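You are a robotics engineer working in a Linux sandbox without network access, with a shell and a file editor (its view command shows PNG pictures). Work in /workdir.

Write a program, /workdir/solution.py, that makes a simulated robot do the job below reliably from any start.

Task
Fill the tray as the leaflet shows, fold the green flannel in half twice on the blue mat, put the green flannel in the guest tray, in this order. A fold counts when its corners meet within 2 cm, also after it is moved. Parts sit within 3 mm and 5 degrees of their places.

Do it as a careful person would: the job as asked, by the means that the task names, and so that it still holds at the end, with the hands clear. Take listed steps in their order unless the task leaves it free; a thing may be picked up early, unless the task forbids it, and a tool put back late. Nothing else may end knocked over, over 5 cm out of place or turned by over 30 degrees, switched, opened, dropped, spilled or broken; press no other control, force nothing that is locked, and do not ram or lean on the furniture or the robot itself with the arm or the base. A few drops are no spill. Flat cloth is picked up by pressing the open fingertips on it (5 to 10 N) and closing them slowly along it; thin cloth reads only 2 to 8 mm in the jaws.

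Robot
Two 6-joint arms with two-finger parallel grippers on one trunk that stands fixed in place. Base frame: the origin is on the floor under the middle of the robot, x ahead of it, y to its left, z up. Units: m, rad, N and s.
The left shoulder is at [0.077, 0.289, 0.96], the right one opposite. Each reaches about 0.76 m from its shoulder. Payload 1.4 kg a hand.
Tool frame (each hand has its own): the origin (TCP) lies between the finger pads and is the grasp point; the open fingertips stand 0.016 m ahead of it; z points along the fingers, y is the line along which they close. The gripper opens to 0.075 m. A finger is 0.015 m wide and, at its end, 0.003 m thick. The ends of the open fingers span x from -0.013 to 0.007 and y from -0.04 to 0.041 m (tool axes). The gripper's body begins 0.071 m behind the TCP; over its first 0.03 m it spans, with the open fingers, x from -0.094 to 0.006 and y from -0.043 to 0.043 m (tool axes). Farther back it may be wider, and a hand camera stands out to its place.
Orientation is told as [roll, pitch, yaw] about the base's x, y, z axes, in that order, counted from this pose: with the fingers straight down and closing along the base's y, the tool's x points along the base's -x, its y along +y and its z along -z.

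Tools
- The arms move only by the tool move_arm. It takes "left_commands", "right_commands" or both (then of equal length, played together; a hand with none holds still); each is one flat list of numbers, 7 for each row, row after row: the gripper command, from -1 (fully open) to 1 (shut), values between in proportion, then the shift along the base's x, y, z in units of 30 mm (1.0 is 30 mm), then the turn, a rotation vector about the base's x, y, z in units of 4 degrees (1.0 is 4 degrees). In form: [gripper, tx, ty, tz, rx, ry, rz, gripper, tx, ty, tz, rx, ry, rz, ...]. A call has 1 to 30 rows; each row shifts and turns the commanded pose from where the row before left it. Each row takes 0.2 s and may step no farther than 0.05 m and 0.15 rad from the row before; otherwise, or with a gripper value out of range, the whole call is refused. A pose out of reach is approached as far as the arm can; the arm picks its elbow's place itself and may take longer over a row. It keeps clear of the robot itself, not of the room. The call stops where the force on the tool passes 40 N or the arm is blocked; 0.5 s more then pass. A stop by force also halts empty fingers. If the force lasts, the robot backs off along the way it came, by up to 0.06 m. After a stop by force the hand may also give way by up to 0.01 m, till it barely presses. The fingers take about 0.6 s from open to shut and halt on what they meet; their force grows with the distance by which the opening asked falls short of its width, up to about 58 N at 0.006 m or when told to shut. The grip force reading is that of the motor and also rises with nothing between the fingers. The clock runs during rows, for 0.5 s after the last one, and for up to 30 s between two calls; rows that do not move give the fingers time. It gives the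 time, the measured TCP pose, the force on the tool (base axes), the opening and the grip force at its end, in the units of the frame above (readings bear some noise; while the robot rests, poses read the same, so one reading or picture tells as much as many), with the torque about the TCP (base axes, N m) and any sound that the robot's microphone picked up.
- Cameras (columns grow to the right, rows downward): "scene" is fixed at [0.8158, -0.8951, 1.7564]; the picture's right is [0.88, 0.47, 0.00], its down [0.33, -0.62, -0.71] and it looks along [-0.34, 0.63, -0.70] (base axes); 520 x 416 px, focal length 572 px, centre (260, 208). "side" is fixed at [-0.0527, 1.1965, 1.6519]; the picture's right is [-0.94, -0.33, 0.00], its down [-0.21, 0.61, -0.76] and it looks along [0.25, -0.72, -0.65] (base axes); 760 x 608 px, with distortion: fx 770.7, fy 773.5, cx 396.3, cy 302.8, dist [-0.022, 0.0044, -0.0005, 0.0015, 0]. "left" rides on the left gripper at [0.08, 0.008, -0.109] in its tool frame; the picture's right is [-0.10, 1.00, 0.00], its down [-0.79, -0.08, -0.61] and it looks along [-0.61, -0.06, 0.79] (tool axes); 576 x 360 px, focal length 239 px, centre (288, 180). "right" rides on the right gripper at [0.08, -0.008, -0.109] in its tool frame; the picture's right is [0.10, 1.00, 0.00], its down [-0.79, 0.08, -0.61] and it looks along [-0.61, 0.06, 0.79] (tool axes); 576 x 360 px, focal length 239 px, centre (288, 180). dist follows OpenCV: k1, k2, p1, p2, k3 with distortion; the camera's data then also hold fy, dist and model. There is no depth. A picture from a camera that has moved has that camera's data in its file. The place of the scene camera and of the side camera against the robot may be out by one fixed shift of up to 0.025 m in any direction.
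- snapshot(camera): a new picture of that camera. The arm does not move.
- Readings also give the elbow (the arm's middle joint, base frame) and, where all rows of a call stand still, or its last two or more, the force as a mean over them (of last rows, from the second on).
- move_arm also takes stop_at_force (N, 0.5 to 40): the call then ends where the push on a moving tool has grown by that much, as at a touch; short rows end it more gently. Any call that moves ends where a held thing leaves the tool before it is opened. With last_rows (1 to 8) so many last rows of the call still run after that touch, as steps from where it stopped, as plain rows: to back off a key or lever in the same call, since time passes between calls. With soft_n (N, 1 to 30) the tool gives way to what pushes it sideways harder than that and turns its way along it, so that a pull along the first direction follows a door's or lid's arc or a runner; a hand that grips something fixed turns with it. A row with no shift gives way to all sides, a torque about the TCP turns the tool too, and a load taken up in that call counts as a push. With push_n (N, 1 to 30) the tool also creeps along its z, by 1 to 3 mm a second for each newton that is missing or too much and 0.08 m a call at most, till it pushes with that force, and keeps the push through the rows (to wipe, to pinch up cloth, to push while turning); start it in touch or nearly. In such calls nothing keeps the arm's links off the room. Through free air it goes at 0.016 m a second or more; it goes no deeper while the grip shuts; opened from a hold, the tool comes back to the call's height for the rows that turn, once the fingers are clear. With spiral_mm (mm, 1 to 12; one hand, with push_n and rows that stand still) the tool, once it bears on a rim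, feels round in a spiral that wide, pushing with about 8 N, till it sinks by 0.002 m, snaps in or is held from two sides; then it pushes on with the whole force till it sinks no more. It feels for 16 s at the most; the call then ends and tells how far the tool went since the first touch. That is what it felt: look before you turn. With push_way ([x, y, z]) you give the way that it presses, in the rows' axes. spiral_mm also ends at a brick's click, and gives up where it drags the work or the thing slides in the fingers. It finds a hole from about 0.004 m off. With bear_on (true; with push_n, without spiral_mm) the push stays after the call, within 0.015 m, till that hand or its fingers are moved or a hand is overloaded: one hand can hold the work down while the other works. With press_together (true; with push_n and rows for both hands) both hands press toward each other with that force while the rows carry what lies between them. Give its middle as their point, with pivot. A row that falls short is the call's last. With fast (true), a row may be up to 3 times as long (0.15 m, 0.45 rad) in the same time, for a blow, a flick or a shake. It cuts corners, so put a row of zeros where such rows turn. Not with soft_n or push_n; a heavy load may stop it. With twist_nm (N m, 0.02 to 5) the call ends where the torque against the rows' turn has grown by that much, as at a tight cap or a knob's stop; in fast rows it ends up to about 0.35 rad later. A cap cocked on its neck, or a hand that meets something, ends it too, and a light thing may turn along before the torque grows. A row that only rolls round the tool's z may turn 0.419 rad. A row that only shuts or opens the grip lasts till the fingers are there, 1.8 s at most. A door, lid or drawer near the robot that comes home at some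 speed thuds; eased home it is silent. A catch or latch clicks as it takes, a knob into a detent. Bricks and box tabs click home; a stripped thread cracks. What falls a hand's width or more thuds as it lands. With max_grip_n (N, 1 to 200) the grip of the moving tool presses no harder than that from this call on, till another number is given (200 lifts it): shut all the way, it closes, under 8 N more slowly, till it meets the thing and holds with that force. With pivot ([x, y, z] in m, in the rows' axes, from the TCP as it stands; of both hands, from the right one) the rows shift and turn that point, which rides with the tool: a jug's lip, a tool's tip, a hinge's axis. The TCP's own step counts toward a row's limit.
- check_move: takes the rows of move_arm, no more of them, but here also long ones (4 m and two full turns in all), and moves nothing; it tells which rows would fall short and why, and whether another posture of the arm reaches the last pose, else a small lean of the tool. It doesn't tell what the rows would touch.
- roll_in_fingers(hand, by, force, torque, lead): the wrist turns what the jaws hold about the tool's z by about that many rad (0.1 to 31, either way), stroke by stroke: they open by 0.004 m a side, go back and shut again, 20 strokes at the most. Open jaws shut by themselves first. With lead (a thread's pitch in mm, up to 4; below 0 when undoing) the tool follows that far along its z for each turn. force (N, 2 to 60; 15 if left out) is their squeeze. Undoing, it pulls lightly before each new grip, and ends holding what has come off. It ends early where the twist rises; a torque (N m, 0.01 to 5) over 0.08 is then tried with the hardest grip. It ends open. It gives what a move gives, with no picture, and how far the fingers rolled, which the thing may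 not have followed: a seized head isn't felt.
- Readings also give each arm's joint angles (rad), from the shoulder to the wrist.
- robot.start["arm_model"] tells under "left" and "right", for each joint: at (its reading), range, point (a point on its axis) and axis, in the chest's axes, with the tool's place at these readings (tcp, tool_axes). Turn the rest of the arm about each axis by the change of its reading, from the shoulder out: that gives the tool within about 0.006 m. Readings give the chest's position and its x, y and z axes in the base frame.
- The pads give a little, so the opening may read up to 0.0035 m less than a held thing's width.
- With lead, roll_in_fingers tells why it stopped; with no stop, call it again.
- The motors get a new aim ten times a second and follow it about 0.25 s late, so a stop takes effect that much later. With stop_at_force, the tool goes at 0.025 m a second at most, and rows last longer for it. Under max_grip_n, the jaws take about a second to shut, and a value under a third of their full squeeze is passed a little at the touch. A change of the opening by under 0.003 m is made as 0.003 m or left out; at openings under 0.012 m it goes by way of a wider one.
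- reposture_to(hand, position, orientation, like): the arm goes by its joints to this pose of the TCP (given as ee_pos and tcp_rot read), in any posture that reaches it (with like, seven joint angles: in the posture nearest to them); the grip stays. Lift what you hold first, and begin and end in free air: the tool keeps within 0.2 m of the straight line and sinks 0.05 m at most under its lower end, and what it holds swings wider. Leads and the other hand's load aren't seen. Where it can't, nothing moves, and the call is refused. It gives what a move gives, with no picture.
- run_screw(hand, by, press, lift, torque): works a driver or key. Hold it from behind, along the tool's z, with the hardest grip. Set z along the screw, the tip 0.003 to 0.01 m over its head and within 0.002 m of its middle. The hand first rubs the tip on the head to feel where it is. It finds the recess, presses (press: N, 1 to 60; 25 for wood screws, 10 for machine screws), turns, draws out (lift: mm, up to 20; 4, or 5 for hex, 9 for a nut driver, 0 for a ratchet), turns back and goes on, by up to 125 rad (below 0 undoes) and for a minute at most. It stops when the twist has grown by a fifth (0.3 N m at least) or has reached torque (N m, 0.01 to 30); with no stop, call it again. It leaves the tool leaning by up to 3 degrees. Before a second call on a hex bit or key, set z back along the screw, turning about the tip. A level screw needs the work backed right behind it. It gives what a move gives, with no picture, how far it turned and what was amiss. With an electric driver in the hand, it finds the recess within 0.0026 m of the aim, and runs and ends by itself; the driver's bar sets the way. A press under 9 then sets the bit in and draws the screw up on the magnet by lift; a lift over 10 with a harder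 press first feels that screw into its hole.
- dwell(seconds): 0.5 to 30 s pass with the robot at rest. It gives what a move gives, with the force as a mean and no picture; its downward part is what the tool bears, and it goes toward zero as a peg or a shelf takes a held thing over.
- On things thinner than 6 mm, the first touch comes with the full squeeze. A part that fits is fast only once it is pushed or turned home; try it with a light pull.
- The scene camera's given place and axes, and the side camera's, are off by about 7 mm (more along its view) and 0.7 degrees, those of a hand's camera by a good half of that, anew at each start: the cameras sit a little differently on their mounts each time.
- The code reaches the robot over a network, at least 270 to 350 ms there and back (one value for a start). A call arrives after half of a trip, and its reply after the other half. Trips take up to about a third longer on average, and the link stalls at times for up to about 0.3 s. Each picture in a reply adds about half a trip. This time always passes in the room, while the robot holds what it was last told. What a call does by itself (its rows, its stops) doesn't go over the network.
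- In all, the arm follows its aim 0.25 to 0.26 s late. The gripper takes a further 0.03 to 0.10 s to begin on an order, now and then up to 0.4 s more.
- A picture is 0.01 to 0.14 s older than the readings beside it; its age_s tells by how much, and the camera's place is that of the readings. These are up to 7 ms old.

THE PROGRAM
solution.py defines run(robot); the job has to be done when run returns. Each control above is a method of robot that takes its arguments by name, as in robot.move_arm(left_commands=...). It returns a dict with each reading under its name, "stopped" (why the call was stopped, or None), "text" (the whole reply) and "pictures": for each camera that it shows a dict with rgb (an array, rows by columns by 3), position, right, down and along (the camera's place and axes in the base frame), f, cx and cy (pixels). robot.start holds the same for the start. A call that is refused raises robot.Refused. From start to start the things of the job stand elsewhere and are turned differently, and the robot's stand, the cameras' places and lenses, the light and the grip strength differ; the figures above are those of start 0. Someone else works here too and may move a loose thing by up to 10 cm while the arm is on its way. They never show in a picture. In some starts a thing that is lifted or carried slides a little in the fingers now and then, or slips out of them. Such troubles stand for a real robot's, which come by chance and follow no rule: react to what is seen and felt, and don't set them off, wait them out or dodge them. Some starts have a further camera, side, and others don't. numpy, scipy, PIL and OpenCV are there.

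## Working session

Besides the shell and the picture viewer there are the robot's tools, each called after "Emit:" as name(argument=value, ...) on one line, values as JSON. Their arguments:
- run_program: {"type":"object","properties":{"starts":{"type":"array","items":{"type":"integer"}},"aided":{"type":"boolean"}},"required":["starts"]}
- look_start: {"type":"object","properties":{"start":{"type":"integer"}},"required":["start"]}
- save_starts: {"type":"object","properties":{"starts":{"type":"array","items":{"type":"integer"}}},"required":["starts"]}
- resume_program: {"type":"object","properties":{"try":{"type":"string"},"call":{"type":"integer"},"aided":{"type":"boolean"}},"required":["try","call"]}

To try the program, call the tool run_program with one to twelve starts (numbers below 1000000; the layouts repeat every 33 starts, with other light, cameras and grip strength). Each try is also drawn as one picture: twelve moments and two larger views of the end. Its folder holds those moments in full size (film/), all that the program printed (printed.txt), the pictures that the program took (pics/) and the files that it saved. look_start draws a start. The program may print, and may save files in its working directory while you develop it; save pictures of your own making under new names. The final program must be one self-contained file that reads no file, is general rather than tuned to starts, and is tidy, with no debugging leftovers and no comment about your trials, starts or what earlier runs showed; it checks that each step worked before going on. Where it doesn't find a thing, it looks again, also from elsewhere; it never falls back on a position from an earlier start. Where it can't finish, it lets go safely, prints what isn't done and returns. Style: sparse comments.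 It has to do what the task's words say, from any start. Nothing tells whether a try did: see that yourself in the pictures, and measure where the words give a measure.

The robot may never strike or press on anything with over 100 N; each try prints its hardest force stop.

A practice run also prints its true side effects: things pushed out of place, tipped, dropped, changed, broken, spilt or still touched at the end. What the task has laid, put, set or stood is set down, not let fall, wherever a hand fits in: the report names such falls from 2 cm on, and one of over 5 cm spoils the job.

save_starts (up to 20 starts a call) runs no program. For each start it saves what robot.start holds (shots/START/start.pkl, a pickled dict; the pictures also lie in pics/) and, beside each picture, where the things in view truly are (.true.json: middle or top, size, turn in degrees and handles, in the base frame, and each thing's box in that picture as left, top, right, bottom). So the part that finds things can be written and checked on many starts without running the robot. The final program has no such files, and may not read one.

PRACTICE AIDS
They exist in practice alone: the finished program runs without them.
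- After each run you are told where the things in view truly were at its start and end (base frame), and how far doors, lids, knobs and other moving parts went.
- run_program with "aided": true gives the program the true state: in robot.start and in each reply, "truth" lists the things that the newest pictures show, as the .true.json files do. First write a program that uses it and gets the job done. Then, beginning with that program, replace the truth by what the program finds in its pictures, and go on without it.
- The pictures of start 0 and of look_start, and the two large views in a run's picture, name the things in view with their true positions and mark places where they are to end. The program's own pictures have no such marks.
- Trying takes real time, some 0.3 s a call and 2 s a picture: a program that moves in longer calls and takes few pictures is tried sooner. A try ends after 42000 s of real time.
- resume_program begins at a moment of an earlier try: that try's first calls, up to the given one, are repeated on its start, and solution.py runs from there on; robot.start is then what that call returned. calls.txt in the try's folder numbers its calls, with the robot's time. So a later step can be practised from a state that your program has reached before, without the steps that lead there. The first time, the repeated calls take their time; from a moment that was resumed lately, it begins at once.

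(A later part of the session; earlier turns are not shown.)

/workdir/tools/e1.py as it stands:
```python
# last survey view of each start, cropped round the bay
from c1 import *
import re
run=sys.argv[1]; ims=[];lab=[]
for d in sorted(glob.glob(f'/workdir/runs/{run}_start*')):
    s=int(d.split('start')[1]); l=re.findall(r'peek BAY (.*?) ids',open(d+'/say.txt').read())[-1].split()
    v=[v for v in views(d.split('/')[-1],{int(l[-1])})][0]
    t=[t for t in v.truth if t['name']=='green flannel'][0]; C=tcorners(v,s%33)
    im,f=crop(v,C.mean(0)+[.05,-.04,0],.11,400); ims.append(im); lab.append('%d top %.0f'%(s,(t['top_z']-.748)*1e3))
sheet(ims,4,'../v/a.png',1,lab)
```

```bash
cd /workdir; ls; cat fin.sh; for d in runs/055_start*; do echo $d; cat $d/say.txt | cut -c1-200 | head -20; done
```

```text
__pycache__
fin.sh
final_v12.py
mk.sh
net
pics
runs
shots
solution.py
src
src_v1
src_v10
src_v11
src_v12
src_v2
src_v3
src_v4
src_v5
src_v6
src_v7
src_v8
src_v9
start0
tools
twin
v
#!/bin/bash
# the final build: no hooks, no note() lines
cd /workdir; for n in kin cam world rig setup parts plan fill outline judge cloth main weights; do grep -v -E '^\s*note\(' src/$n.py; done > ${1:-solution.py}; python3 -m py_compile ${1:-solution.py} && wc -l ${1:-solution.py}
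runs/055_start111
[28 55s] world [ 0.4571 -0.1024 -0.0036] [ 0.4835  0.323  -0.0032] [ 0.455 -0.1    0.74 ]
[30 59s] empty l w0.00 F41.1 r w0.00 F37.3
[31 60s] empty l w0.00 F41.0 r w0.00 F37.2
[33 64s] open l w75.00 F0.2 r w75.00 F0.0
[45 92s] picked (30,182) True | T ((536,233,5),(456,186,3),(515,181,22),(379,317,12)) open 0.2 | l 3 (-5,2,-4) w7.0
[46 94s] full l w7.00 F16.4
[47 95s] full l w7.00 F16.6
[49 98s] max50 l w5.60 F57.8
[51 101s] max44 l w5.60 F57.4
[53 104s] max38 l w5.90 F37.2
[55 106s] max32 l w6.20 F35.3
[57 109s] max200 l w5.60 F58.3
[59 114s] cpu 2.107184671
runs/055_start114
[28 53s] world [0.3547 0.1031 0.0004] [0.3794 0.5286 0.0009] [0.355 0.1   0.74 ]
[30 57s] empty l w0.00 F37.3 r w0.00 F39.5
[31 58s] empty l w0.00 F37.6 r w0.00 F39.2
[33 62s] open l w75.00 F0.0 r w75.00 F0.0
[43 84s] STOP stopped in row 9 (left hand): the held thing left the tool; the commanded pose is now the measured one [] {'left': array([0.402, 0.552, 0.751])}
[46 86s] picked (83,307) True | T ((562,462,3),(456,392,4),(500,358,25),(396,549,12)) open 0.24 | l 3 (-1,-2,1) w2.6
[47 88s] full l w2.60 F50.9
[48 89s] full l w2.60 F51.0
[50 92s] max50 l w2.60 F50.9
[52 94s] max44 l w2.60 F50.4
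[54 97s] max38 l w2.90 F32.3
[56 100s] max32 l w2.90 F31.5
[58 103s] max200 l w2.60 F50.9
[60 106s] cpu 2.1044860279999997
runs/055_start162
[28 57s] world [ 0.5188 -0.053  -0.0011] [ 0.5439  0.3723 -0.0005] [ 0.505 -0.05   0.74 ]
[30 61s] empty l w0.00 F44.7 r w0.00 F44.3
[31 62s] empty l w0.00 F44.6 r w0.00 F44.5
[33 66s] open l w74.90 F0.1 r w74.90 F0.0
[45 95s] picked (129,303) True | T ((684,330,5),(565,272,3),(611,243,8),(540,432,10)) open 0.23 | l 3 (0,0,-4) w6.6
[46 97s] full l w6.60 F20.5
[47 98s] full l w6.60 F20.4
[49 101s] max50 l w5.60 F48.4
[51 104s] max44 l w5.60 F49.0
[53 107s] max38 l w5.90 F36.2
[55 110s] max32 l w5.90 F36.8
[57 113s] max200 l w5.60 F57.9
[59 118s] cpu 2.273445175
runs/055_start170
[28 54s] world [0.5148 0.0508 0.0028] [0.5386 0.4765 0.0028] [0.505 0.05  0.74 ]
[30 57s] empty l w0.00 F35.7 r w0.00 F33.5
[31 58s] empty l w0.00 F36.1 r w0.00 F33.0
[33 62s] open l w75.10 F0.0 r w75.10 F0.0
[45 89s] picked (80,276) False | T ((612,492,3),(549,368,3),(600,385,29),(436,465,10)) open 0.25 | l 3 (-2,0,-1) w7.8
[46 91s] full l w7.80 F16.5
[47 92s] full l w7.80 F16.4
[49 95s] max50 l w7.80 F16.5
[51 98s] max44 l w6.40 F46.2
[53 100s] max38 l w6.40 F46.5
[55 103s] max32 l w6.40 F46.3
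[57 106s] max200 l w6.40 F46.7
[59 119s] cpu 1.9554543220000002
runs/055_start185
[28 56s] world [ 0.3612  0.0444 -0.0055] [ 0.3883  0.4695 -0.0048] [0.355 0.05  0.74 ]
[30 59s] empty l w0.00 F44.7 r w0.00 F43.1
[31 61s] empty l w0.00 F44.7 r w0.00 F42.4
[33 64s] open l w74.90 F0.1 r w74.90 F0.1
[45 92s] picked (0,255) True | T ((461,391,4),(349,321,4),(398,307,20),(307,477,11)) open 0.24 | l 3 (-5,0,-4) w6.7
[46 94s] full l w6.70 F29.0
[47 96s] full l w6.70 F28.8
[49 98s] max50 l w5.80 F50.8
[51 101s] max44 l w5.80 F49.8
[53 104s] max38 l w6.10 F37.1
[55 107s] max32 l w6.10 F35.6
[57 110s] max200 l w5.80 F58.1
[59 113s] cpu 2.2881292550000003
runs/055_start192
[28 53s] world [0.41   0.1025 0.0033] [0.4334 0.5282 0.0042] [0.405 0.1   0.74 ]
[30 56s] empty l w0.00 F42.3 r w0.00 F36.8
[31 58s] empty l w0.00 F42.6 r w0.00 F36.8
[33 62s] open l w74.90 F0.1 r w74.90 F0.0
[45 89s] picked (-0,224) False | T ((493,433,11),(431,364,4),(477,369,32),(311,472,20)) open 0.22 | l 3 (-0,1,5) w7.0
[46 90s] full l w7.00 F17.0
[47 92s] full l w7.00 F17.0
[49 95s] max50 l w7.00 F17.1
[51 97s] max44 l w5.60 F44.3
[53 100s] max38 l w5.90 F34.1
[55 103s] max32 l w5.90 F34.5
[57 106s] max200 l w5.60 F55.0
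[59 115s] cpu 2.177581602
runs/055_start206
[28 55s] world [ 0.4576  0.0485 -0.0051] [ 0.4845  0.4741 -0.0047] [0.455 0.05  0.74 ]
[30 59s] empty l w0.00 F38.4 r w0.00 F44.7
[31 60s] empty l w0.00 F39.1 r w0.00 F44.4
[33 64s] open l w74.90 F0.0 r w74.90 F0.0
[45 87s] picked (77,243) True | T ((556,369,3),(453,291,3),(505,271,14),(376,451,20)) open 0.24 | l 3 (-25,14,4) w2.4
[46 89s] full l w2.40 F56.3
[47 90s] full l w2.40 F56.6
[49 93s] max50 l w2.40 F55.9
[51 96s] max44 l w2.40 F56.3
[53 99s] max38 l w2.40 F35.4
[55 102s] max32 l w2.40 F35.5
[57 105s] max200 l w2.40 F58.0
[59 108s] cpu 2.26889713
runs/055_start227
[28 55s] world [ 0.4587 -0.0037 -0.0032] [ 0.4847  0.4216 -0.0026] [0.455 0.    0.74 ]
[30 59s] empty l w0.00 F44.0 r w0.00 F44.1
[31 60s] empty l w0.00 F43.5 r w0.00 F43.6
[33 64s] open l w75.00 F0.1 r w74.80 F0.1
[45 91s] picked (171,269) False | T ((632,283,13),(514,253,3),(552,218,29),(483,419,11)) open 0.23 | l 3 (-1,1,-1) w6.7
[46 93s] full l w6.70 F15.2
[47 94s] full l w6.70 F15.1
[49 97s] max50 l w5.50 F46.8
[51 100s] max44 l w5.50 F46.6
[53 102s] max38 l w5.70 F35.6
[55 105s] max32 l w5.70 F35.7
[57 108s] max200 l w5.30 F57.1
[59 112s] cpu 2.35481907
```

```bash
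cd /workdir; cat mk.sh; ls src; wc -l src/{kin,cam,world,rig,setup,parts,plan,fill,outline,judge,cloth,main,weights}.py; cat src/e1.py; diff -rq src src_v12 | head
```

```text
#!/bin/bash
# usage: mk.sh part part ... (after the core)
cd /workdir; f=""; for n in kin cam world rig "$@"; do f="$f src/$n.py"; done; cat $f > solution.py; python3 -m py_compile solution.py && wc -l solution.py
cam.py
cloth.py
dev.py
e1.py
fill.py
judge.py
kin.py
main.py
outline.py
p1.py
p2.py
parts.py
plan.py
q0.py
q1.py
q2.py
q3.py
rig.py
setup.py
weights.py
world.py
x1.py
x2.py
x3.py
x3b.py
x4.py
x5.py
x6.py
x7.py
x_base.py
y0.py
y1.py
y2.py
y3.py
z0.py
z1.py
z10.py
z11.py
z12.py
z13.py
z2.py
z3.py
z4.py
z5.py
z6.py
z7.py
z8.py
z9.py
   246 src/kin.py
   127 src/cam.py
   278 src/world.py
   381 src/rig.py
    29 src/setup.py
   354 src/parts.py
   189 src/plan.py
   411 src/fill.py
   148 src/outline.py
    70 src/judge.py
   666 src/cloth.py
    54 src/main.py
   368 src/weights.py
  3321 total

def run(robot):
    rig = begin(robot)
    def read(tag, hands=('left',)):
        r = rig.call('dwell', seconds=0.5)
        say(tag, *['%s w%.2f F%.1f' % (h[0], r[h + '_opening'] * 1e3, r[h + '_grasp_force']) for h in hands])
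    rig.send({h: [a.aim] * 5 for h, a in rig.arms.items()}, dict.fromkeys(SIDE, 1.0)); read('empty', SIDE); read('empty', SIDE)
    rig.send({h: [a.aim] * 5 for h, a in rig.arms.items()}, dict.fromkeys(SIDE, -1.0)); read('open', SIDE)
    f = Flannel(rig); outline = f.survey()
    f.pick(outline.grips(lambda s: norm(s - outline.centre))); read('full'); read('full')
    for n in (50, 44, 38, 32, 200):
        rig.send({'left': [f.left.aim] * 3}, max_grip_n=n); read('max%d' % n)
    f.let_go(f.left)
Only in src: e1.py
```

```bash
cd /workdir; cat src/cloth.py
```

```text
# ---------------------------------------------------------------- handling the flannel

ACROSS = np.pi / 2
AHEAD, LEFT = np.array([1.0, 0.0]), np.array([0.0, 1.0])
TRAIL_WAY = towards(0.9)
LEAST_LEAN = {'left': 0.0, 'right': 0.35}
SLIDE = 0.007
# What the shut jaws read at the least on a ridge of two layers, and of three.
TWO_LAYERS, THREE_LAYERS = 0.0071, 0.0098
# The packet, trailed by a point off its middle, lands turned by this much.
SKEW = -0.14
MEET = 0.02


def off_the_plate(pose):
    """The pose, tipped about its fingertips till its camera keeps clear of the robot's base plate."""
    for tilt in np.arange(0, 0.31, 0.02):
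        tipped = tip_pose(tip_of(pose), ry(tilt) @ pose[1])
        if robot_distance(carry(tipped, [0.085, 0, -0.117])) > 0.047:
            break
    return tipped


def sides_of(quad):
    return norm(np.roll(quad, -1, 0) - quad)


class Flannel:
    def __init__(self, rig):
        self.rig = rig
        self.left, self.right = rig.arms['left'], rig.arms['right']
        self.mat_corner = rig.world.mat[:2] - MAT_HALF
        self.station = self.choose_station()
        self.folds = 0
        self.loose = None
        self.tried = []
        self.tuck = np.zeros(2)
        self.chances = {'mat': 0.0, 'bay': 0.0}

    def choose_station(self):
        """Where the near right corner is to lie: well on the mat, yet within the right arm's reach."""
        for share in np.linspace(1, 0, 11):
            roomy = np.maximum(self.mat_corner + [0.06, 0.052], [0.295, 0.15])
            tight = np.maximum(self.mat_corner + [0.02, 0.012], [0.295, 0.1])
            spot = tight + share * (roomy - tight)
            if self.pinch_pose(self.right, spot + 0.03, ACROSS, most=0.62):
                break
        return spot

    def floor(self, xy):
        return float(floor_at(xy, self.rig.world.tray))

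    def level(self, xy, heading):
        """Whether a pinch there stays on the table or on the floor of the bay."""
        spots = xy + np.array(list(itertools.product((-0.01, 0.01), np.linspace(-0.032, 0.032, 9)))) @ rz(heading)[:2, :2].T
        floors = floor_at(spots, self.rig.world.tray)
        return floors.min() == floors.max() < TABLE + TRAY_HIGH and spots[:, 0].min() > self.mat_corner[0] - 0.02

    def pinch_pose(self, arm, xy, heading, top=0.005, most=0.77, roll=0.0, width=0.06):
        if not self.level(xy, heading):
            return None
        tip = at(xy - SLIDE * towards(heading) * (arm is self.right), self.floor(xy) + top)
        pose = arm.leaning(off_the_plate(tip_pose(tip, rz(heading) @ rx(-roll) @ DOWN)), heading, most, 0.06, LEAST_LEAN[arm.hand])
        if not pose or not arm.reaches(shifted(pose, 0.03 * UP), 0.02) or robot_distance(carry(pose, [0.085, 0, -0.117])) < 0.045:
            return None
        alone = arm is self.right and not self.holds(self.left)
        return pose if self.rig.clearance(arm, [arm.joints_for(shifted(pose, 0.006 * UP))], width, floor=0, alone=alone) > 0.003 else None

    def pinch_along(self, arm, xy, way, top=0.005, stray=1.5):
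        """A pose that closes as nearly along that way as the arm can, or None."""
        for off in sorted(np.linspace(-stray, stray, 17), key=abs):
            for heading in sorted(wrap(bearing(way) + off + np.array([ACROSS, -ACROSS])), key=lambda h: abs(wrap(h - 1.0))):
                pose = self.pinch_pose(arm, xy, heading, top)
                if pose:
                    return pose
        return None

    def hold(self, arm, tip, heading, toward=None):
        for back in np.arange(0, 1, 0.05) * np.sign(heading - facing(arm.hand, tip)):
            pose = arm.leaning(off_the_plate(tip_pose(tip, tool_rot(heading - back, 0))), toward, least=LEAST_LEAN[arm.hand])
            if pose:
                return pose
        raise Trouble(f'the {arm.hand} arm cannot hold the flannel there')

    def rolled(self, arm, tip, heading, roll):
        """A pose that tilts the pinched ridge about its own length."""
        for lean in np.arange(LEAST_LEAN[arm.hand], 1.2, 0.025):
            pose = tip_pose(tip, rz(heading) @ rx(-roll) @ ry(-lean) @ DOWN)
            if arm.reaches(pose, 0.04):
                return pose
        raise Trouble(f'the {arm.hand} arm cannot hold the flannel there')

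    def has_room(self, arm, poses, opening=None, margin=0.002):
        return self.rig.clearance(arm, list(map(arm.joints_for, poses)), opening, TABLE - 0.008 - margin, alone=True) > margin

    def glide(self, paths, pace, **options):
        for arm, poses in paths.items():
            if not self.has_room(arm, poses):
                raise Trouble(f'the {arm.hand} hand has no room')
        return self.rig.follow({arm.hand: poses for arm, poses in paths.items()}, pace, **options)

    def back_off(self, paths, pace):
        """Draw the open fingers out along these paths, a little higher or less far where room is short, then rise."""
        def roomy(arm, pose):
            return next((p for p in (shifted(pose, z * UP) for z in np.arange(0, 0.017, 0.004)) if self.has_room(arm, [p])), None)

        paths = {arm: [roomy(arm, pose) for pose in poses] + [None] for arm, poses in paths.items()}
        count = min([pose is None for pose in poses].index(True) for poses in paths.values())
        if count:
            self.glide({arm: poses[:count] for arm, poses in paths.items()}, pace)
        self.rise(*paths)

    @staticmethod
    def holds(arm):
        return arm.grip > 0.99 and 0.0007 < arm.opening < 0.035

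    def check_hold(self, *arms):
        if not all(map(self.holds, arms)):
            raise Trouble('the flannel is not in the fingers')

    def hover(self, arm, pose, width):
        if pose is None:
            raise Trouble(f'the {arm.hand} hand cannot pinch the flannel where it lies')
        if arm is self.right:
            self.make_way()
        if not self.rig.travel(arm, arm.leaning(shifted(pose, 0.07 * UP)) or pose, opening=width):
            raise Trouble(f'the {arm.hand} hand was stopped on its way')

    def pinch(self, poses, force=7.0, shift=np.zeros(3)):
        """From hovering, press the open fingertips on the cloth and close them slowly."""
        rig = self.rig
        if not rig.follow({arm.hand: [shifted(pose, 0.03 * UP), shifted(pose, 0.014 * UP)] for arm, pose in poses.items()}, 0.02):
            raise Trouble('the fingers were stopped above the flannel')
        presses = {arm: 0.7 * at(pose[0] - arm.pose[0], 0) - (0.003 + force * arm.give(pose)) * UP for arm, pose in poses.items()}
        rig.follow({arm.hand: [shifted(pose, presses[arm])] for arm, pose in poses.items()}, 0.01, rest=1)
        if not self.jaws(poses, 0, 10, shift):
            self.jaws(poses, 0, 1)
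        rig.follow({arm.hand: [shifted(pose, shift + 0.012 * UP)] for arm, pose in poses.items()}, 0.02)
        self.check_hold(*poses)

    def take(self, arm, pose, width=0.058, **options):
        self.hover(arm, pose, width)
        self.pinch({arm: pose}, **options)

    def jaws(self, arms, width, rows, shift=np.zeros(3)):
        return self.rig.send({arm.hand: [shifted(arm.aim, shift * (k + 1) / rows) for k in range(rows)] for arm in arms},
                             {arm.hand: 1 - 2 * np.linspace(arm.opening, width, rows + 1)[1:].clip(0, JAW) / JAW for arm in arms})

    def move(self, tips, headings=None, pace=0.03, toward=None, **options):
        """Take the fingertips through these points, leaning as little as they may; headings are those at the end."""
        chains = {arm: np.array([tip_of(arm.aimed())] + list(points)) for arm, points in tips.items()}
        counts = np.maximum(1, np.ceil(np.max([norm(np.diff(c, axis=0)) for c in chains.values()], 0) / 0.03)).astype(int)
        paths = {}
        for arm, points in chains.items():
            R = arm.aimed()[1]
            upright = turn(cross(R[:, 2], -UP) * np.arccos(min(-R[2, 2], 1)) / max(norm(R[:2, 2]), 1e-9)) @ R
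            first = bearing(-upright[:, 0])
            steps = [a + (b - a) * (k + 1) / n for a, b, n in zip(points, points[1:], counts) for k in range(n)]
            turns = np.linspace(first, (headings or {}).get(arm, first), len(steps) + 1)[1:]
            off = turn_vec(R @ self.hold(arm, points[0], first, toward)[1].T)
            paths[arm] = []
            for k, (tip, heading) in enumerate(zip(steps, turns)):
                pose = self.hold(arm, tip, heading, toward)
                eased = tip_pose(tip, turn(off * max(0, 1 - (k + 1) / 4)) @ pose[1])
                paths[arm].append(eased if arm.reaches(eased, 0.01) else pose)
        return self.glide(paths, pace, **options)

    def carry(self, tips, *arguments, **options):
        arrived = self.move(tips, *arguments, **options)
        self.check_hold(*tips)
        if not arrived:
            raise Trouble('the hands were stopped with the flannel')

    def let_go(self, *arms, width=0.05):
        self.jaws(arms, width, 4)
        self.rise(*arms)

    def rise(self, *arms):
        self.rig.follow({arm.hand: [arm.leaning(shifted(arm.aimed(), 0.07 * UP), margin=0.0) or arm.aimed()] for arm in arms}, 0.025)

    def overlook(self, y, ahead=0.0, heading=ACROSS):
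        for more in np.arange(0, 0.2, 0.04):
            with contextlib.suppress(Trouble):
                pose = self.hold(self.left, [max(self.mat_corner[0] + 0.08 + ahead, 0.3), y + more, TABLE + 0.26], heading)
                if self.rig.clearance(self.left, [self.left.joints_for(pose)], JAW) > 0.015:
                    return self.rig.travel(self.left, pose, opening=JAW)
        return False

    def make_way(self):
        """Take the empty left hand out of the right one's part of the mat."""
        if not self.holds(self.left) and tip_of(self.left.aimed())[1] < self.station[1] + 0.24:
            self.overlook(self.station[1] + 0.3)

    def survey(self, height=0.005, rows=(0.25, 0.11), more=False):
        """The flannel's outline; with more, it is looked at from further places if part of it is out of sight."""
        def from_above(*place):
            self.overlook(*place)
            return self.rig.look(self.left)

        views = [from_above(self.station[1] + y) for y in rows] + [from_above(self.station[1] + rows[-1], -0.04, 0.0)]
        outline = Outline(self.rig.world, views, height)
        for y, ahead in ((0.0, 0.06), (0.4, 0.06), (-0.15, 0.0)):
            if more and (not outline.found or outline.hidden.mean() > 0.03):
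                views.append(from_above(self.mat_corner[1] + y, ahead))
                outline = Outline(self.rig.world, views, height)
        if not outline.found:
            raise Trouble('the flannel is not to be seen')
        return outline

    def both(self, path, span, headings=None, origin=None, **options):
        """Carry both hands side by side; the path gives how far ahead of the station and how high."""
        x, y = self.station + [0, 0.03] if origin is None else origin
        self.carry({arm: [[x + ahead, y + aside, TABLE + z] for ahead, z in path]
                    for arm, aside in ((self.right, 0), (self.left, span))}, headings, **options)

    # ---- spreading

    def pick(self, corners, top_layer=False, most=JAW):
        """Pinch the first of these places that the left hand gets hold of; of too many layers, the top one."""
        left, misses = self.left, 0
        for corner in corners:
            rim = self.pinch_along(left, corner.tip + (0.022 if corner.square else 0.016) * corner.inward, corner.inward)
            inner = self.pinch_along(left, corner.tip + 0.052 * corner.inward, corner.inward, 0.002 + 0.006 * 2 ** self.folds, 0.8)
            tries = [(rim, most if inner else JAW, {}), (inner, JAW, dict(force=5.0, shift=0.012 * UP)), (rim, JAW, dict(force=9.0))]
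            for pose, widest, options in tries[top_layer:] if inner or not top_layer else []:
                if pose is None:
                    continue
                self.hover(left, pose, 0.058)
                with contextlib.suppress(Trouble):
                    self.pinch({left: pose}, **options)
                note('picked top' if pose is inner else 'picked', self, corner.tip - self.station, corner.square)
                if self.holds(left) and left.opening < widest:
                    return
                misses += not self.holds(left)
                self.let_go(left, width=0.058)
            if misses > 3:
                break
        raise Trouble('the left hand gets no hold of the flannel')

    def lay_tail(self, start):
        """Let the flannel hang from the left hand, set its lowest part down there and draw it out."""
        left = self.left
        tip = tip_of(left.aimed())
        way = towards(np.arccos(min((self.rig.world.mat[0] + 0.155 - start[0]) / 0.39, TRAIL_WAY[0])))
        path = [at(start + along * way, TABLE + z) for along, z in ((0.0, 0.43), (0.01, 0.385), (0.36, 0.06), (0.39, 0.025))]
        self.carry({left: [tip + 0.08 * UP, at((tip + path[0]) / 2, TABLE + 0.38), path[0]]}, {left: bearing(way) - ACROSS}, pace=0.04, rest=2)
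        self.folds, self.loose = 0, None
        self.carry({left: path[1:]})

    def see_tail(self):
        """The places to pinch at the end of what the left hand has drawn out, the outermost first."""
        views, grips = [], []
        for along in (0.05, 0.15):
            with contextlib.suppress(Trouble):
                views.append(self.rig.inspect(self.right, at(self.station + along * TRAIL_WAY, TABLE), 0.28))
            outline = Outline(self.rig.world, views, near=self.station)
            if outline.found:
                end = Corner(outline, (outline.points @ TRAIL_WAY).argmin())
                grips = [c for c in outline.grips(lambda spot: -spot @ TRAIL_WAY) if (c.tip - end.tip) @ TRAIL_WAY < 0.025] or [end]
                if end.seen:
                    break
        if not grips:
            raise Trouble('the flannel is not to be seen')
        return grips

    def take_tail(self, outline):
        """Trail the flannel by one end after another, till the right hand can take a single corner at the other end."""
        left, right = self.left, self.right

        def merit(spot):
            if self.loose is not None:
                return -2 * norm(spot - self.loose)
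            return norm(spot - outline.centre) - 0.1 * sum(norm(spot - other) < 0.05 for other in self.tried[-3:])

        grips = outline.grips(merit)
        self.tried += [c.tip for c in grips[:1]]
        for attempt in range(5):
            self.pick(grips, self.folds > 0, TWO_LAYERS if attempt else THREE_LAYERS)
            start = self.station
            for _ in range(3):
                self.lay_tail(start)
                grips = self.see_tail()
                tail = grips[0]
                long = norm(tip_of(left.pose)[:2] - tail.tip) > 0.33 - 0.01 * attempt
                pose = tail.seen and self.pinch_along(right, tail.tip + 0.022 * tail.inward, tail.inward)
                note('kite', self, norm(tip_of(left.pose)[:2] - tail.tip), tail.tip - self.station, tail.square, bool(pose))
< truncated lines 289-394 >
...ner is doubled')

    def laid_corners(self, spots, within):
        """Each hand's camera finds the corner that lies below its own."""
        corners = [Outline(self.rig.world, [self.rig.look(arm)], near=spot).corner_near(spot, AHEAD + side * LEFT, within)
                   for arm, spot, side in zip((self.right, self.left), spots, (1, -1))]
        note('laid', self, [c and c.tip for c in corners])
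        if None in corners or abs(norm(corners[0].tip - corners[1].tip) - SHEET) > 0.015:
            return None
        return np.array([c.tip for c in corners])

    def fold_once(self, corners):
        """Lift the near edge, lay the far half down first, and bring the held corners back onto the others."""
        self.take_near_corners(corners)
        arms, span = (self.right, self.left), SHEET - 0.028
        origin = np.array([max(self.mat_corner[0] + 0.035, 0.316), self.station[1] + 0.025])
        self.both([(0.08, 0.12)], span, dict.fromkeys(arms, ACROSS), origin)
        nearest, skewed = max(self.mat_corner[0] + 0.005, 0.31), 0
        while True:
            self.lay(span, 0.285, origin)
            for path in ([(0.17, 0.11), (0.1, 0.095)], [(0.135, 0.1)]):
                self.both(path, span, None, origin, pace=0.025)
                below = self.laid_corners(origin + [[0.015, -0.015], [0.015, span + 0.014]], 0.07)
                if below is not None:
                    break
            if below is None or abs(below[0, 0] - below[1, 0]) > 0.05:
                skewed += 1
            elif below[0, 0] < nearest:
                origin = origin + (nearest - below[0, 0] + 0.012) * AHEAD
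                skewed += 0.4
            else:
                break
            if skewed >= 2:
                raise Trouble('the lower half does not lie flat')
        along = unit(below[1] - below[0])
        ahead = -left_of(along)
        deeper = 0.4 * np.clip(below[:, 0] - origin[0] - 0.012, -0.02, 0.025)
        spots = below + np.outer([0.023, 0.038] + deeper, ahead) + np.outer([0.001, -0.012], along)
        sags = np.zeros((2, 3))

        def paths(*path):
            return {arm: [self.rolled(arm, at(spot + more * ahead, TABLE + z) - sag, bearing(along), 0.55) for more, z in path]
                    for arm, spot, sag in zip(arms, spots, sags)}

        self.glide(paths((0.02, 0.055), (0.012, 0.04)), 0.015)
        sags = np.array([tip_of(arm.pose) - tip_of(arm.aimed()) for arm in arms]).clip(-0.008, 0.008)
        self.glide(paths((0, 0.02)), 0.015)
        self.check_hold(*arms)
        note('down', self, [tip_of(arm.pose) - at(spot, TABLE) for arm, spot in zip(arms, spots)], sags)
        self.folds, self.loose = 1, below[1]
        self.jaws(arms, 0.022, 4)
        self.back_off(paths((-0.022, 0.025), (-0.035, 0.028), (-0.04, 0.046)), 0.015)

    def fold_again(self, quad):
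        """Turn the strip's left end over onto its right end."""
        left, rig = self.left, self.rig
        ahead = unit(quad[1] - quad[0] + quad[2] - quad[3])
        along = unit(quad[0] - quad[3])
        heading = bearing(left_of(along))
        spot, scoop = quad[3] + 0.07 * unit(quad[2] - quad[3]) + 0.026 * along, at(0.032 * along, 0)
        for again in (True, False):
            self.take(left, self.pinch_pose(left, spot, heading, roll=0.2, width=0.072), 0.072, shift=scoop)
            note('end taken', self)
            if left.opening > TWO_LAYERS - 0.0004 or not again:
                break
            self.jaws([left], 0.072, 6, -scoop)
            self.rise(left)

        def poses(origin, path, eased=0.0):
            return [self.rolled(left, at(origin + y * along, TABLE + z), heading, eased - roll) for y, z, roll in path]

        self.glide({left: poses(spot, ((0.032, 0.025, 0), (0.042, 0.065, 0.2), (0.08, 0.1, 0.5)))}, 0.02)
        self.check_hold(left)
        view = rig.inspect(self.right, at(quad[0] + 0.03 * ahead, TABLE), 0.25)
        rig.park(self.right)
        corner = self.follow_corner(view, quad[0], -along, ahead)
        draws = layer_corners([view], corner, unit(ahead - along), TABLE, 1)
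        self.tuck = 0.85 * np.median((draws[:, -1] - draws[:, 0])[:, :2] @ ahead) * ahead
        note('still corner', self, corner, corner - quad[0], self.tuck)
        end = corner + (0.063 + min(norm(self.tuck) / 2, 0.01)) * left_of(along) - 0.036 * along
        for eased in np.arange(0, 0.41, 0.08):
            down = poses(end, ((-0.107, 0.115, 0.8), (-0.052, 0.095, 1.0), (-0.012, 0.06, 1.05), (0, 0.036, 1.05)), eased)
            away = poses(end, ((0.028, 0.036, 0.95), (0.045, 0.04 + 0.015 * eased, 0.9), (0.062, 0.045 + 0.03 * eased, 0.85), (0.07, 0.11, 0.5)), eased)
            if self.has_room(left, down + away, 0.035, 0.007):
                break
        self.glide({left: down}, 0.018)
        self.check_hold(left)
        note('down2', self, tip_of(left.pose) - at(end, TABLE), eased)
        self.folds, self.loose = 2, corner
        self.jaws([left], 0.035, 4)
        self.back_off({left: away}, 0.012)

    def follow_corner(self, view, corner, along, ahead):
        """Where the two edges that met near this corner meet now."""
        outline = Outline(self.rig.world, [view], 0.008, near=corner)
        points = outline.points - corner if outline.found else np.zeros((0, 2))
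        u, v = points @ along, points @ ahead
        ends, sides = u[(u < 0.04) & (v > 0.015) & (v < 0.06)], v[(v < 0.03) & (u > 0.03) & (u < 0.08)]
        if min(len(ends), len(sides)) < 10:
            raise Trouble('the strip has shifted')
        return corner + np.median(ends) * along + np.median(sides) * ahead

    def lay_out(self, afresh):
        """The two near corners of the flannel once it lies open; with afresh, it is spread even if it seems to."""
        outline, handed = self.survey(0.005 + 0.005 * self.folds, more=True), False
        while self.rig.time_left > 0:
            ends = None if afresh or self.folds else outline.near_edge()
            note('SURVEY', self, ends and [c.tip - self.station for c in ends], outline.area / SHEET ** 2)
            if ends and self.corner_pinch(self.right, ends[0]):
                return ends
            if ends and not handed:
                self.hand_over(ends[0])
                outline, handed = self.survey(more=True), True
            else:
                outline, afresh, handed = self.spread(outline), False, False
                if self.loose is None and not outline.near_edge():
                    outline = self.survey(more=True)
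        raise Trouble('the flannel does not come to lie open')

    def fold_twice(self, afresh):
        self.chances = {'mat': 0.0, 'bay': 0.0}
        self.fold_once(self.lay_out(afresh))
        self.rig.park(self.right)
        quad = self.survey(0.008).quad()
        note('strip', self, quad - self.station)
        if np.abs(sides_of(quad) - SHEET * np.array([0.5, 1, 0.5, 1])).max() > 0.035:
            raise Trouble('the first fold is askew')
        self.fold_again(quad)
        return self.find_packet(quad[0] + 0.08)

    # ---- moving the folded flannel

    def in_bay(self, xy):
        return self.floor(xy) > TABLE

    def find_packet(self, centre):
        """Its corners, counterclockwise from the one where the flannel's four corners lie."""
        outline = self.survey(self.floor(centre) - TABLE + 0.014, (centre[1] - self.station[1] - 0.05,))
        quad = np.roll(outline.quad(), self.in_bay(centre), 0)
        self.loose = quad[0]
        if np.abs(sides_of(quad) - SHEET / 2 - 0.005).max() > 0.04:
            raise Trouble('the flannel is not folded square')
        return quad

    def move_packet(self, quad, to_bay):
        """Lift the packet by the edge beside its loose corners, and trail it onto the mat or into the bay."""
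        left, tray = self.left, self.rig.world.tray
        if to_bay:
            centre, yaw = carry(flat_pose(tray), at(BAY + [0.002, -0.005], 0))[:2], tray[2] - ACROSS - SKEW
        else:
            centre, yaw = np.maximum(self.station + [0.1, 0.12], [0.4, 0]), -SKEW
        ahead = unit(quad[1] - quad[0] + quad[2] - quad[3])
        rim, heading = quad[0] + 0.045 * unit(quad[3] - quad[0]), bearing(left_of(ahead))
        for spare, roll in ((0.0115, 0.2), (0.008, 0.15), (0.005, 0.1)):
            width = JAW - 0.0115 + spare
            spot = rim + (width / 2 - spare) * ahead
            pose = self.pinch_pose(left, spot, heading, 0.011, roll=roll, width=width)
            if pose:
                break
        self.take(left, pose, width, force=8.0, shift=at((width / 2 - 0.0075) * ahead, 0))
        note('packet taken', self, spare)
        lift = [at(spot + x * ahead, self.floor(spot) + z) for x, z in ((0.03, 0.045), (0.06, 0.12), (0.08, 0.19))]
        path = ((0.094, 0.19), (0.094, 0.135), (0.051, 0.115), (0.001, 0.065), (-0.014, 0.04), (-0.024, 0.052))
        points = carry((at(centre, self.floor(centre)), rz(yaw)), [(x, -0.033, z) for x, z in path])
        self.tuck, self.chances['bay'] = np.zeros(2), 0.0
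        self.carry({left: lift}, pace=0.02)
        if to_bay != self.in_bay(spot):
            clear_of_parts = [min(lift[-1][0], points[0, 0]), max(lift[-1][1], points[0, 1]), TABLE + 0.2]
            self.carry({left: [clear_of_parts]}, {left: min(heading, yaw + ACROSS)}, pace=0.025)
        self.carry({left: points[:1]}, {left: yaw + ACROSS}, pace=0.025, rest=2)
        note('over bay', self)
        self.loose = centre + 0.11 * towards(yaw - 0.75 * np.pi)
        self.carry({left: points[1:]}, pace=0.015)
        self.let_go(left, width=0.06)
        self.rig.world.tray_may_move(0.001)
        return self.find_packet(centre)

    # ---- checking

    def peek(self, arm, target, heading, tilt):
        """A close look from that side, as slanting as the arm allows up to that tilt; None if there is none."""
        for slant, distance in itertools.product(np.arange(tilt, max(tilt - 0.5, 0) - 0.01, -0.15), (0.17, 0.2, 0.24)):
            ray = at(np.sin(slant) * towards(heading), -np.cos(slant))
            for lean, swerve in itertools.product(np.arange(0, 1.1, 0.1), (0, 0.5, -0.5, 1.0, -1.0)):
                z = tool_rot(facing(arm.hand, target) + swerve, lean)[:, 2]
                if not 0.15 < np.arccos(z @ ray) < 0.9:
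                    continue
                x = -unit(ray - (ray @ z) * z)
                R = np.column_stack([x, cross(z, x), z])
                pose = target - distance * ray - R @ [0.08, 0.008 * SIDE[arm.hand], -0.109], R
                if arm.reaches(pose, 0.05) and tip_of(pose)[2] > TABLE + 0.065 and self.rig.clearance(arm, [arm.joints_for(pose)], JAW) > 0.022:
                    with contextlib.suppress(Trouble):
                        if self.rig.travel(arm, pose, JAW):
                            return self.rig.look(arm)
        return None

    def judge(self, quad):
        """The widest gap between the loose corners and the chance that they meet, from close looks from above and both sides."""
        inward, floor = unit(quad[2] - quad[0]), self.floor(quad.mean(0))
        angles, views = [(0, 0.15), (0.7, 0.9), (0, 0.9), (-0.7, 0.9)], []
        for arm in (self.left, self.right) if floor > TABLE else (self.right, self.left):
            if arm is self.right:
                self.make_way()
            views += filter(None, [self.peek(arm, at(quad[0], floor + 0.012), bearing(inward) + off, tilt) for off, tilt in angles])
            if arm is self.right:
                self.rig.park(arm)
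            if len(views) > 2:
                break
        if len(views) < 2:
            raise Trouble('the corners cannot be seen')
        draws = layer_corners(views[-4:], quad[0], inward, floor, 2)
        # A wave in the bottom layer shortens a side and draws that corner out of sight, under the next one.
        bottom, second = draws.mean(0)[:2]
        plain, full = norm(second - bottom) > 0.003 and bottom[2] < floor + 0.0053, sides_of(quad).min() > SHEET / 2 - 0.006
        # The second layer's corner may be hidden too; it was in sight before the second fold.
        spots = np.concatenate([draws[..., :2], draws[:, :1, :2] + self.tuck], 1)
        gaps = norm(spots[:, :, None] - spots[:, None]).max((1, 2))
        note('judged', self, quad, views, spots, '%s d%.1f z%.1f s%.0f' % ('plain' if plain and full else 'DOUBT', norm(second - bottom) * 1e3, (bottom[2] - floor) * 1e3, sides_of(quad).min() * 1e3))
        return np.median(gaps), (gaps < MEET).mean() * min(1.0 if plain else 0.8, 1.0 if full else 0.5)

    def fits_bay(self, quad):
        return np.abs(carry(invert(flat_pose(self.rig.world.tray)), np.c_[quad, np.zeros(4)])[:, :2] - BAY).max() < BAY_HALF + 0.008

    def neaten(self, quad):
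        """Lift and lay the packet again while its corners nearly meet; gives it, and whether they were seen to meet."""
        in_bay = self.in_bay(quad.mean(0))
        for limit in (0.021, -1) if in_bay else (0.035, 0.023, 0.022, -1):
            widest, chance = self.judge(quad)
            if in_bay:
                chance = self.chances['bay'] = chance * self.fits_bay(quad)
            else:
                before = self.chances['mat']
                chance = self.chances['mat'] = max(chance, before + 0.7 * chance * (1 - before))
            # The less time there is to fold it anew, the less sure it has to be.
            met = chance >= (0.9 if in_bay else 0.8) * (1 - np.exp(-max(self.rig.time_left - 500, 0) / 1200))
            if met or widest > limit:
                return quad, met
            quad = self.move_packet(quad, in_bay)

    def stow(self, quad):
        """Get the corners to meet on the mat, then in the bay; if they will not, the packet is left on the mat."""
        if not self.in_bay(quad.mean(0)):
            quad, met = self.neaten(quad)
            if not met:
                return False
            with contextlib.suppress(Trouble):
                self.rig.find_tray()
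            self.rig.park(self.right)
            quad = self.move_packet(quad, True)
        quad, met = self.neaten(quad)
        if not met:
            self.chances['mat'] = 0.0
            self.move_packet(quad, False)
        return met

    def fold_and_stow(self):
        troubles = 0
        while self.rig.time_left > 0 and troubles < 25:
            try:
                if troubles == 1 and self.folds == 2:
                    quad = self.find_packet(self.survey(0.014, more=True).centre)
                else:
                    quad, troubles = self.fold_twice(troubles % 3 == 2), 0
                if self.stow(quad):
                    return True
                troubles = 0
            except Exception as trouble:
                print(f'Flannel: {trouble}; trying again.')
                note('TROUBLE', self, trouble)
                troubles += 1
                with contextlib.suppress(Trouble):
                    self.recover()
        return False
```

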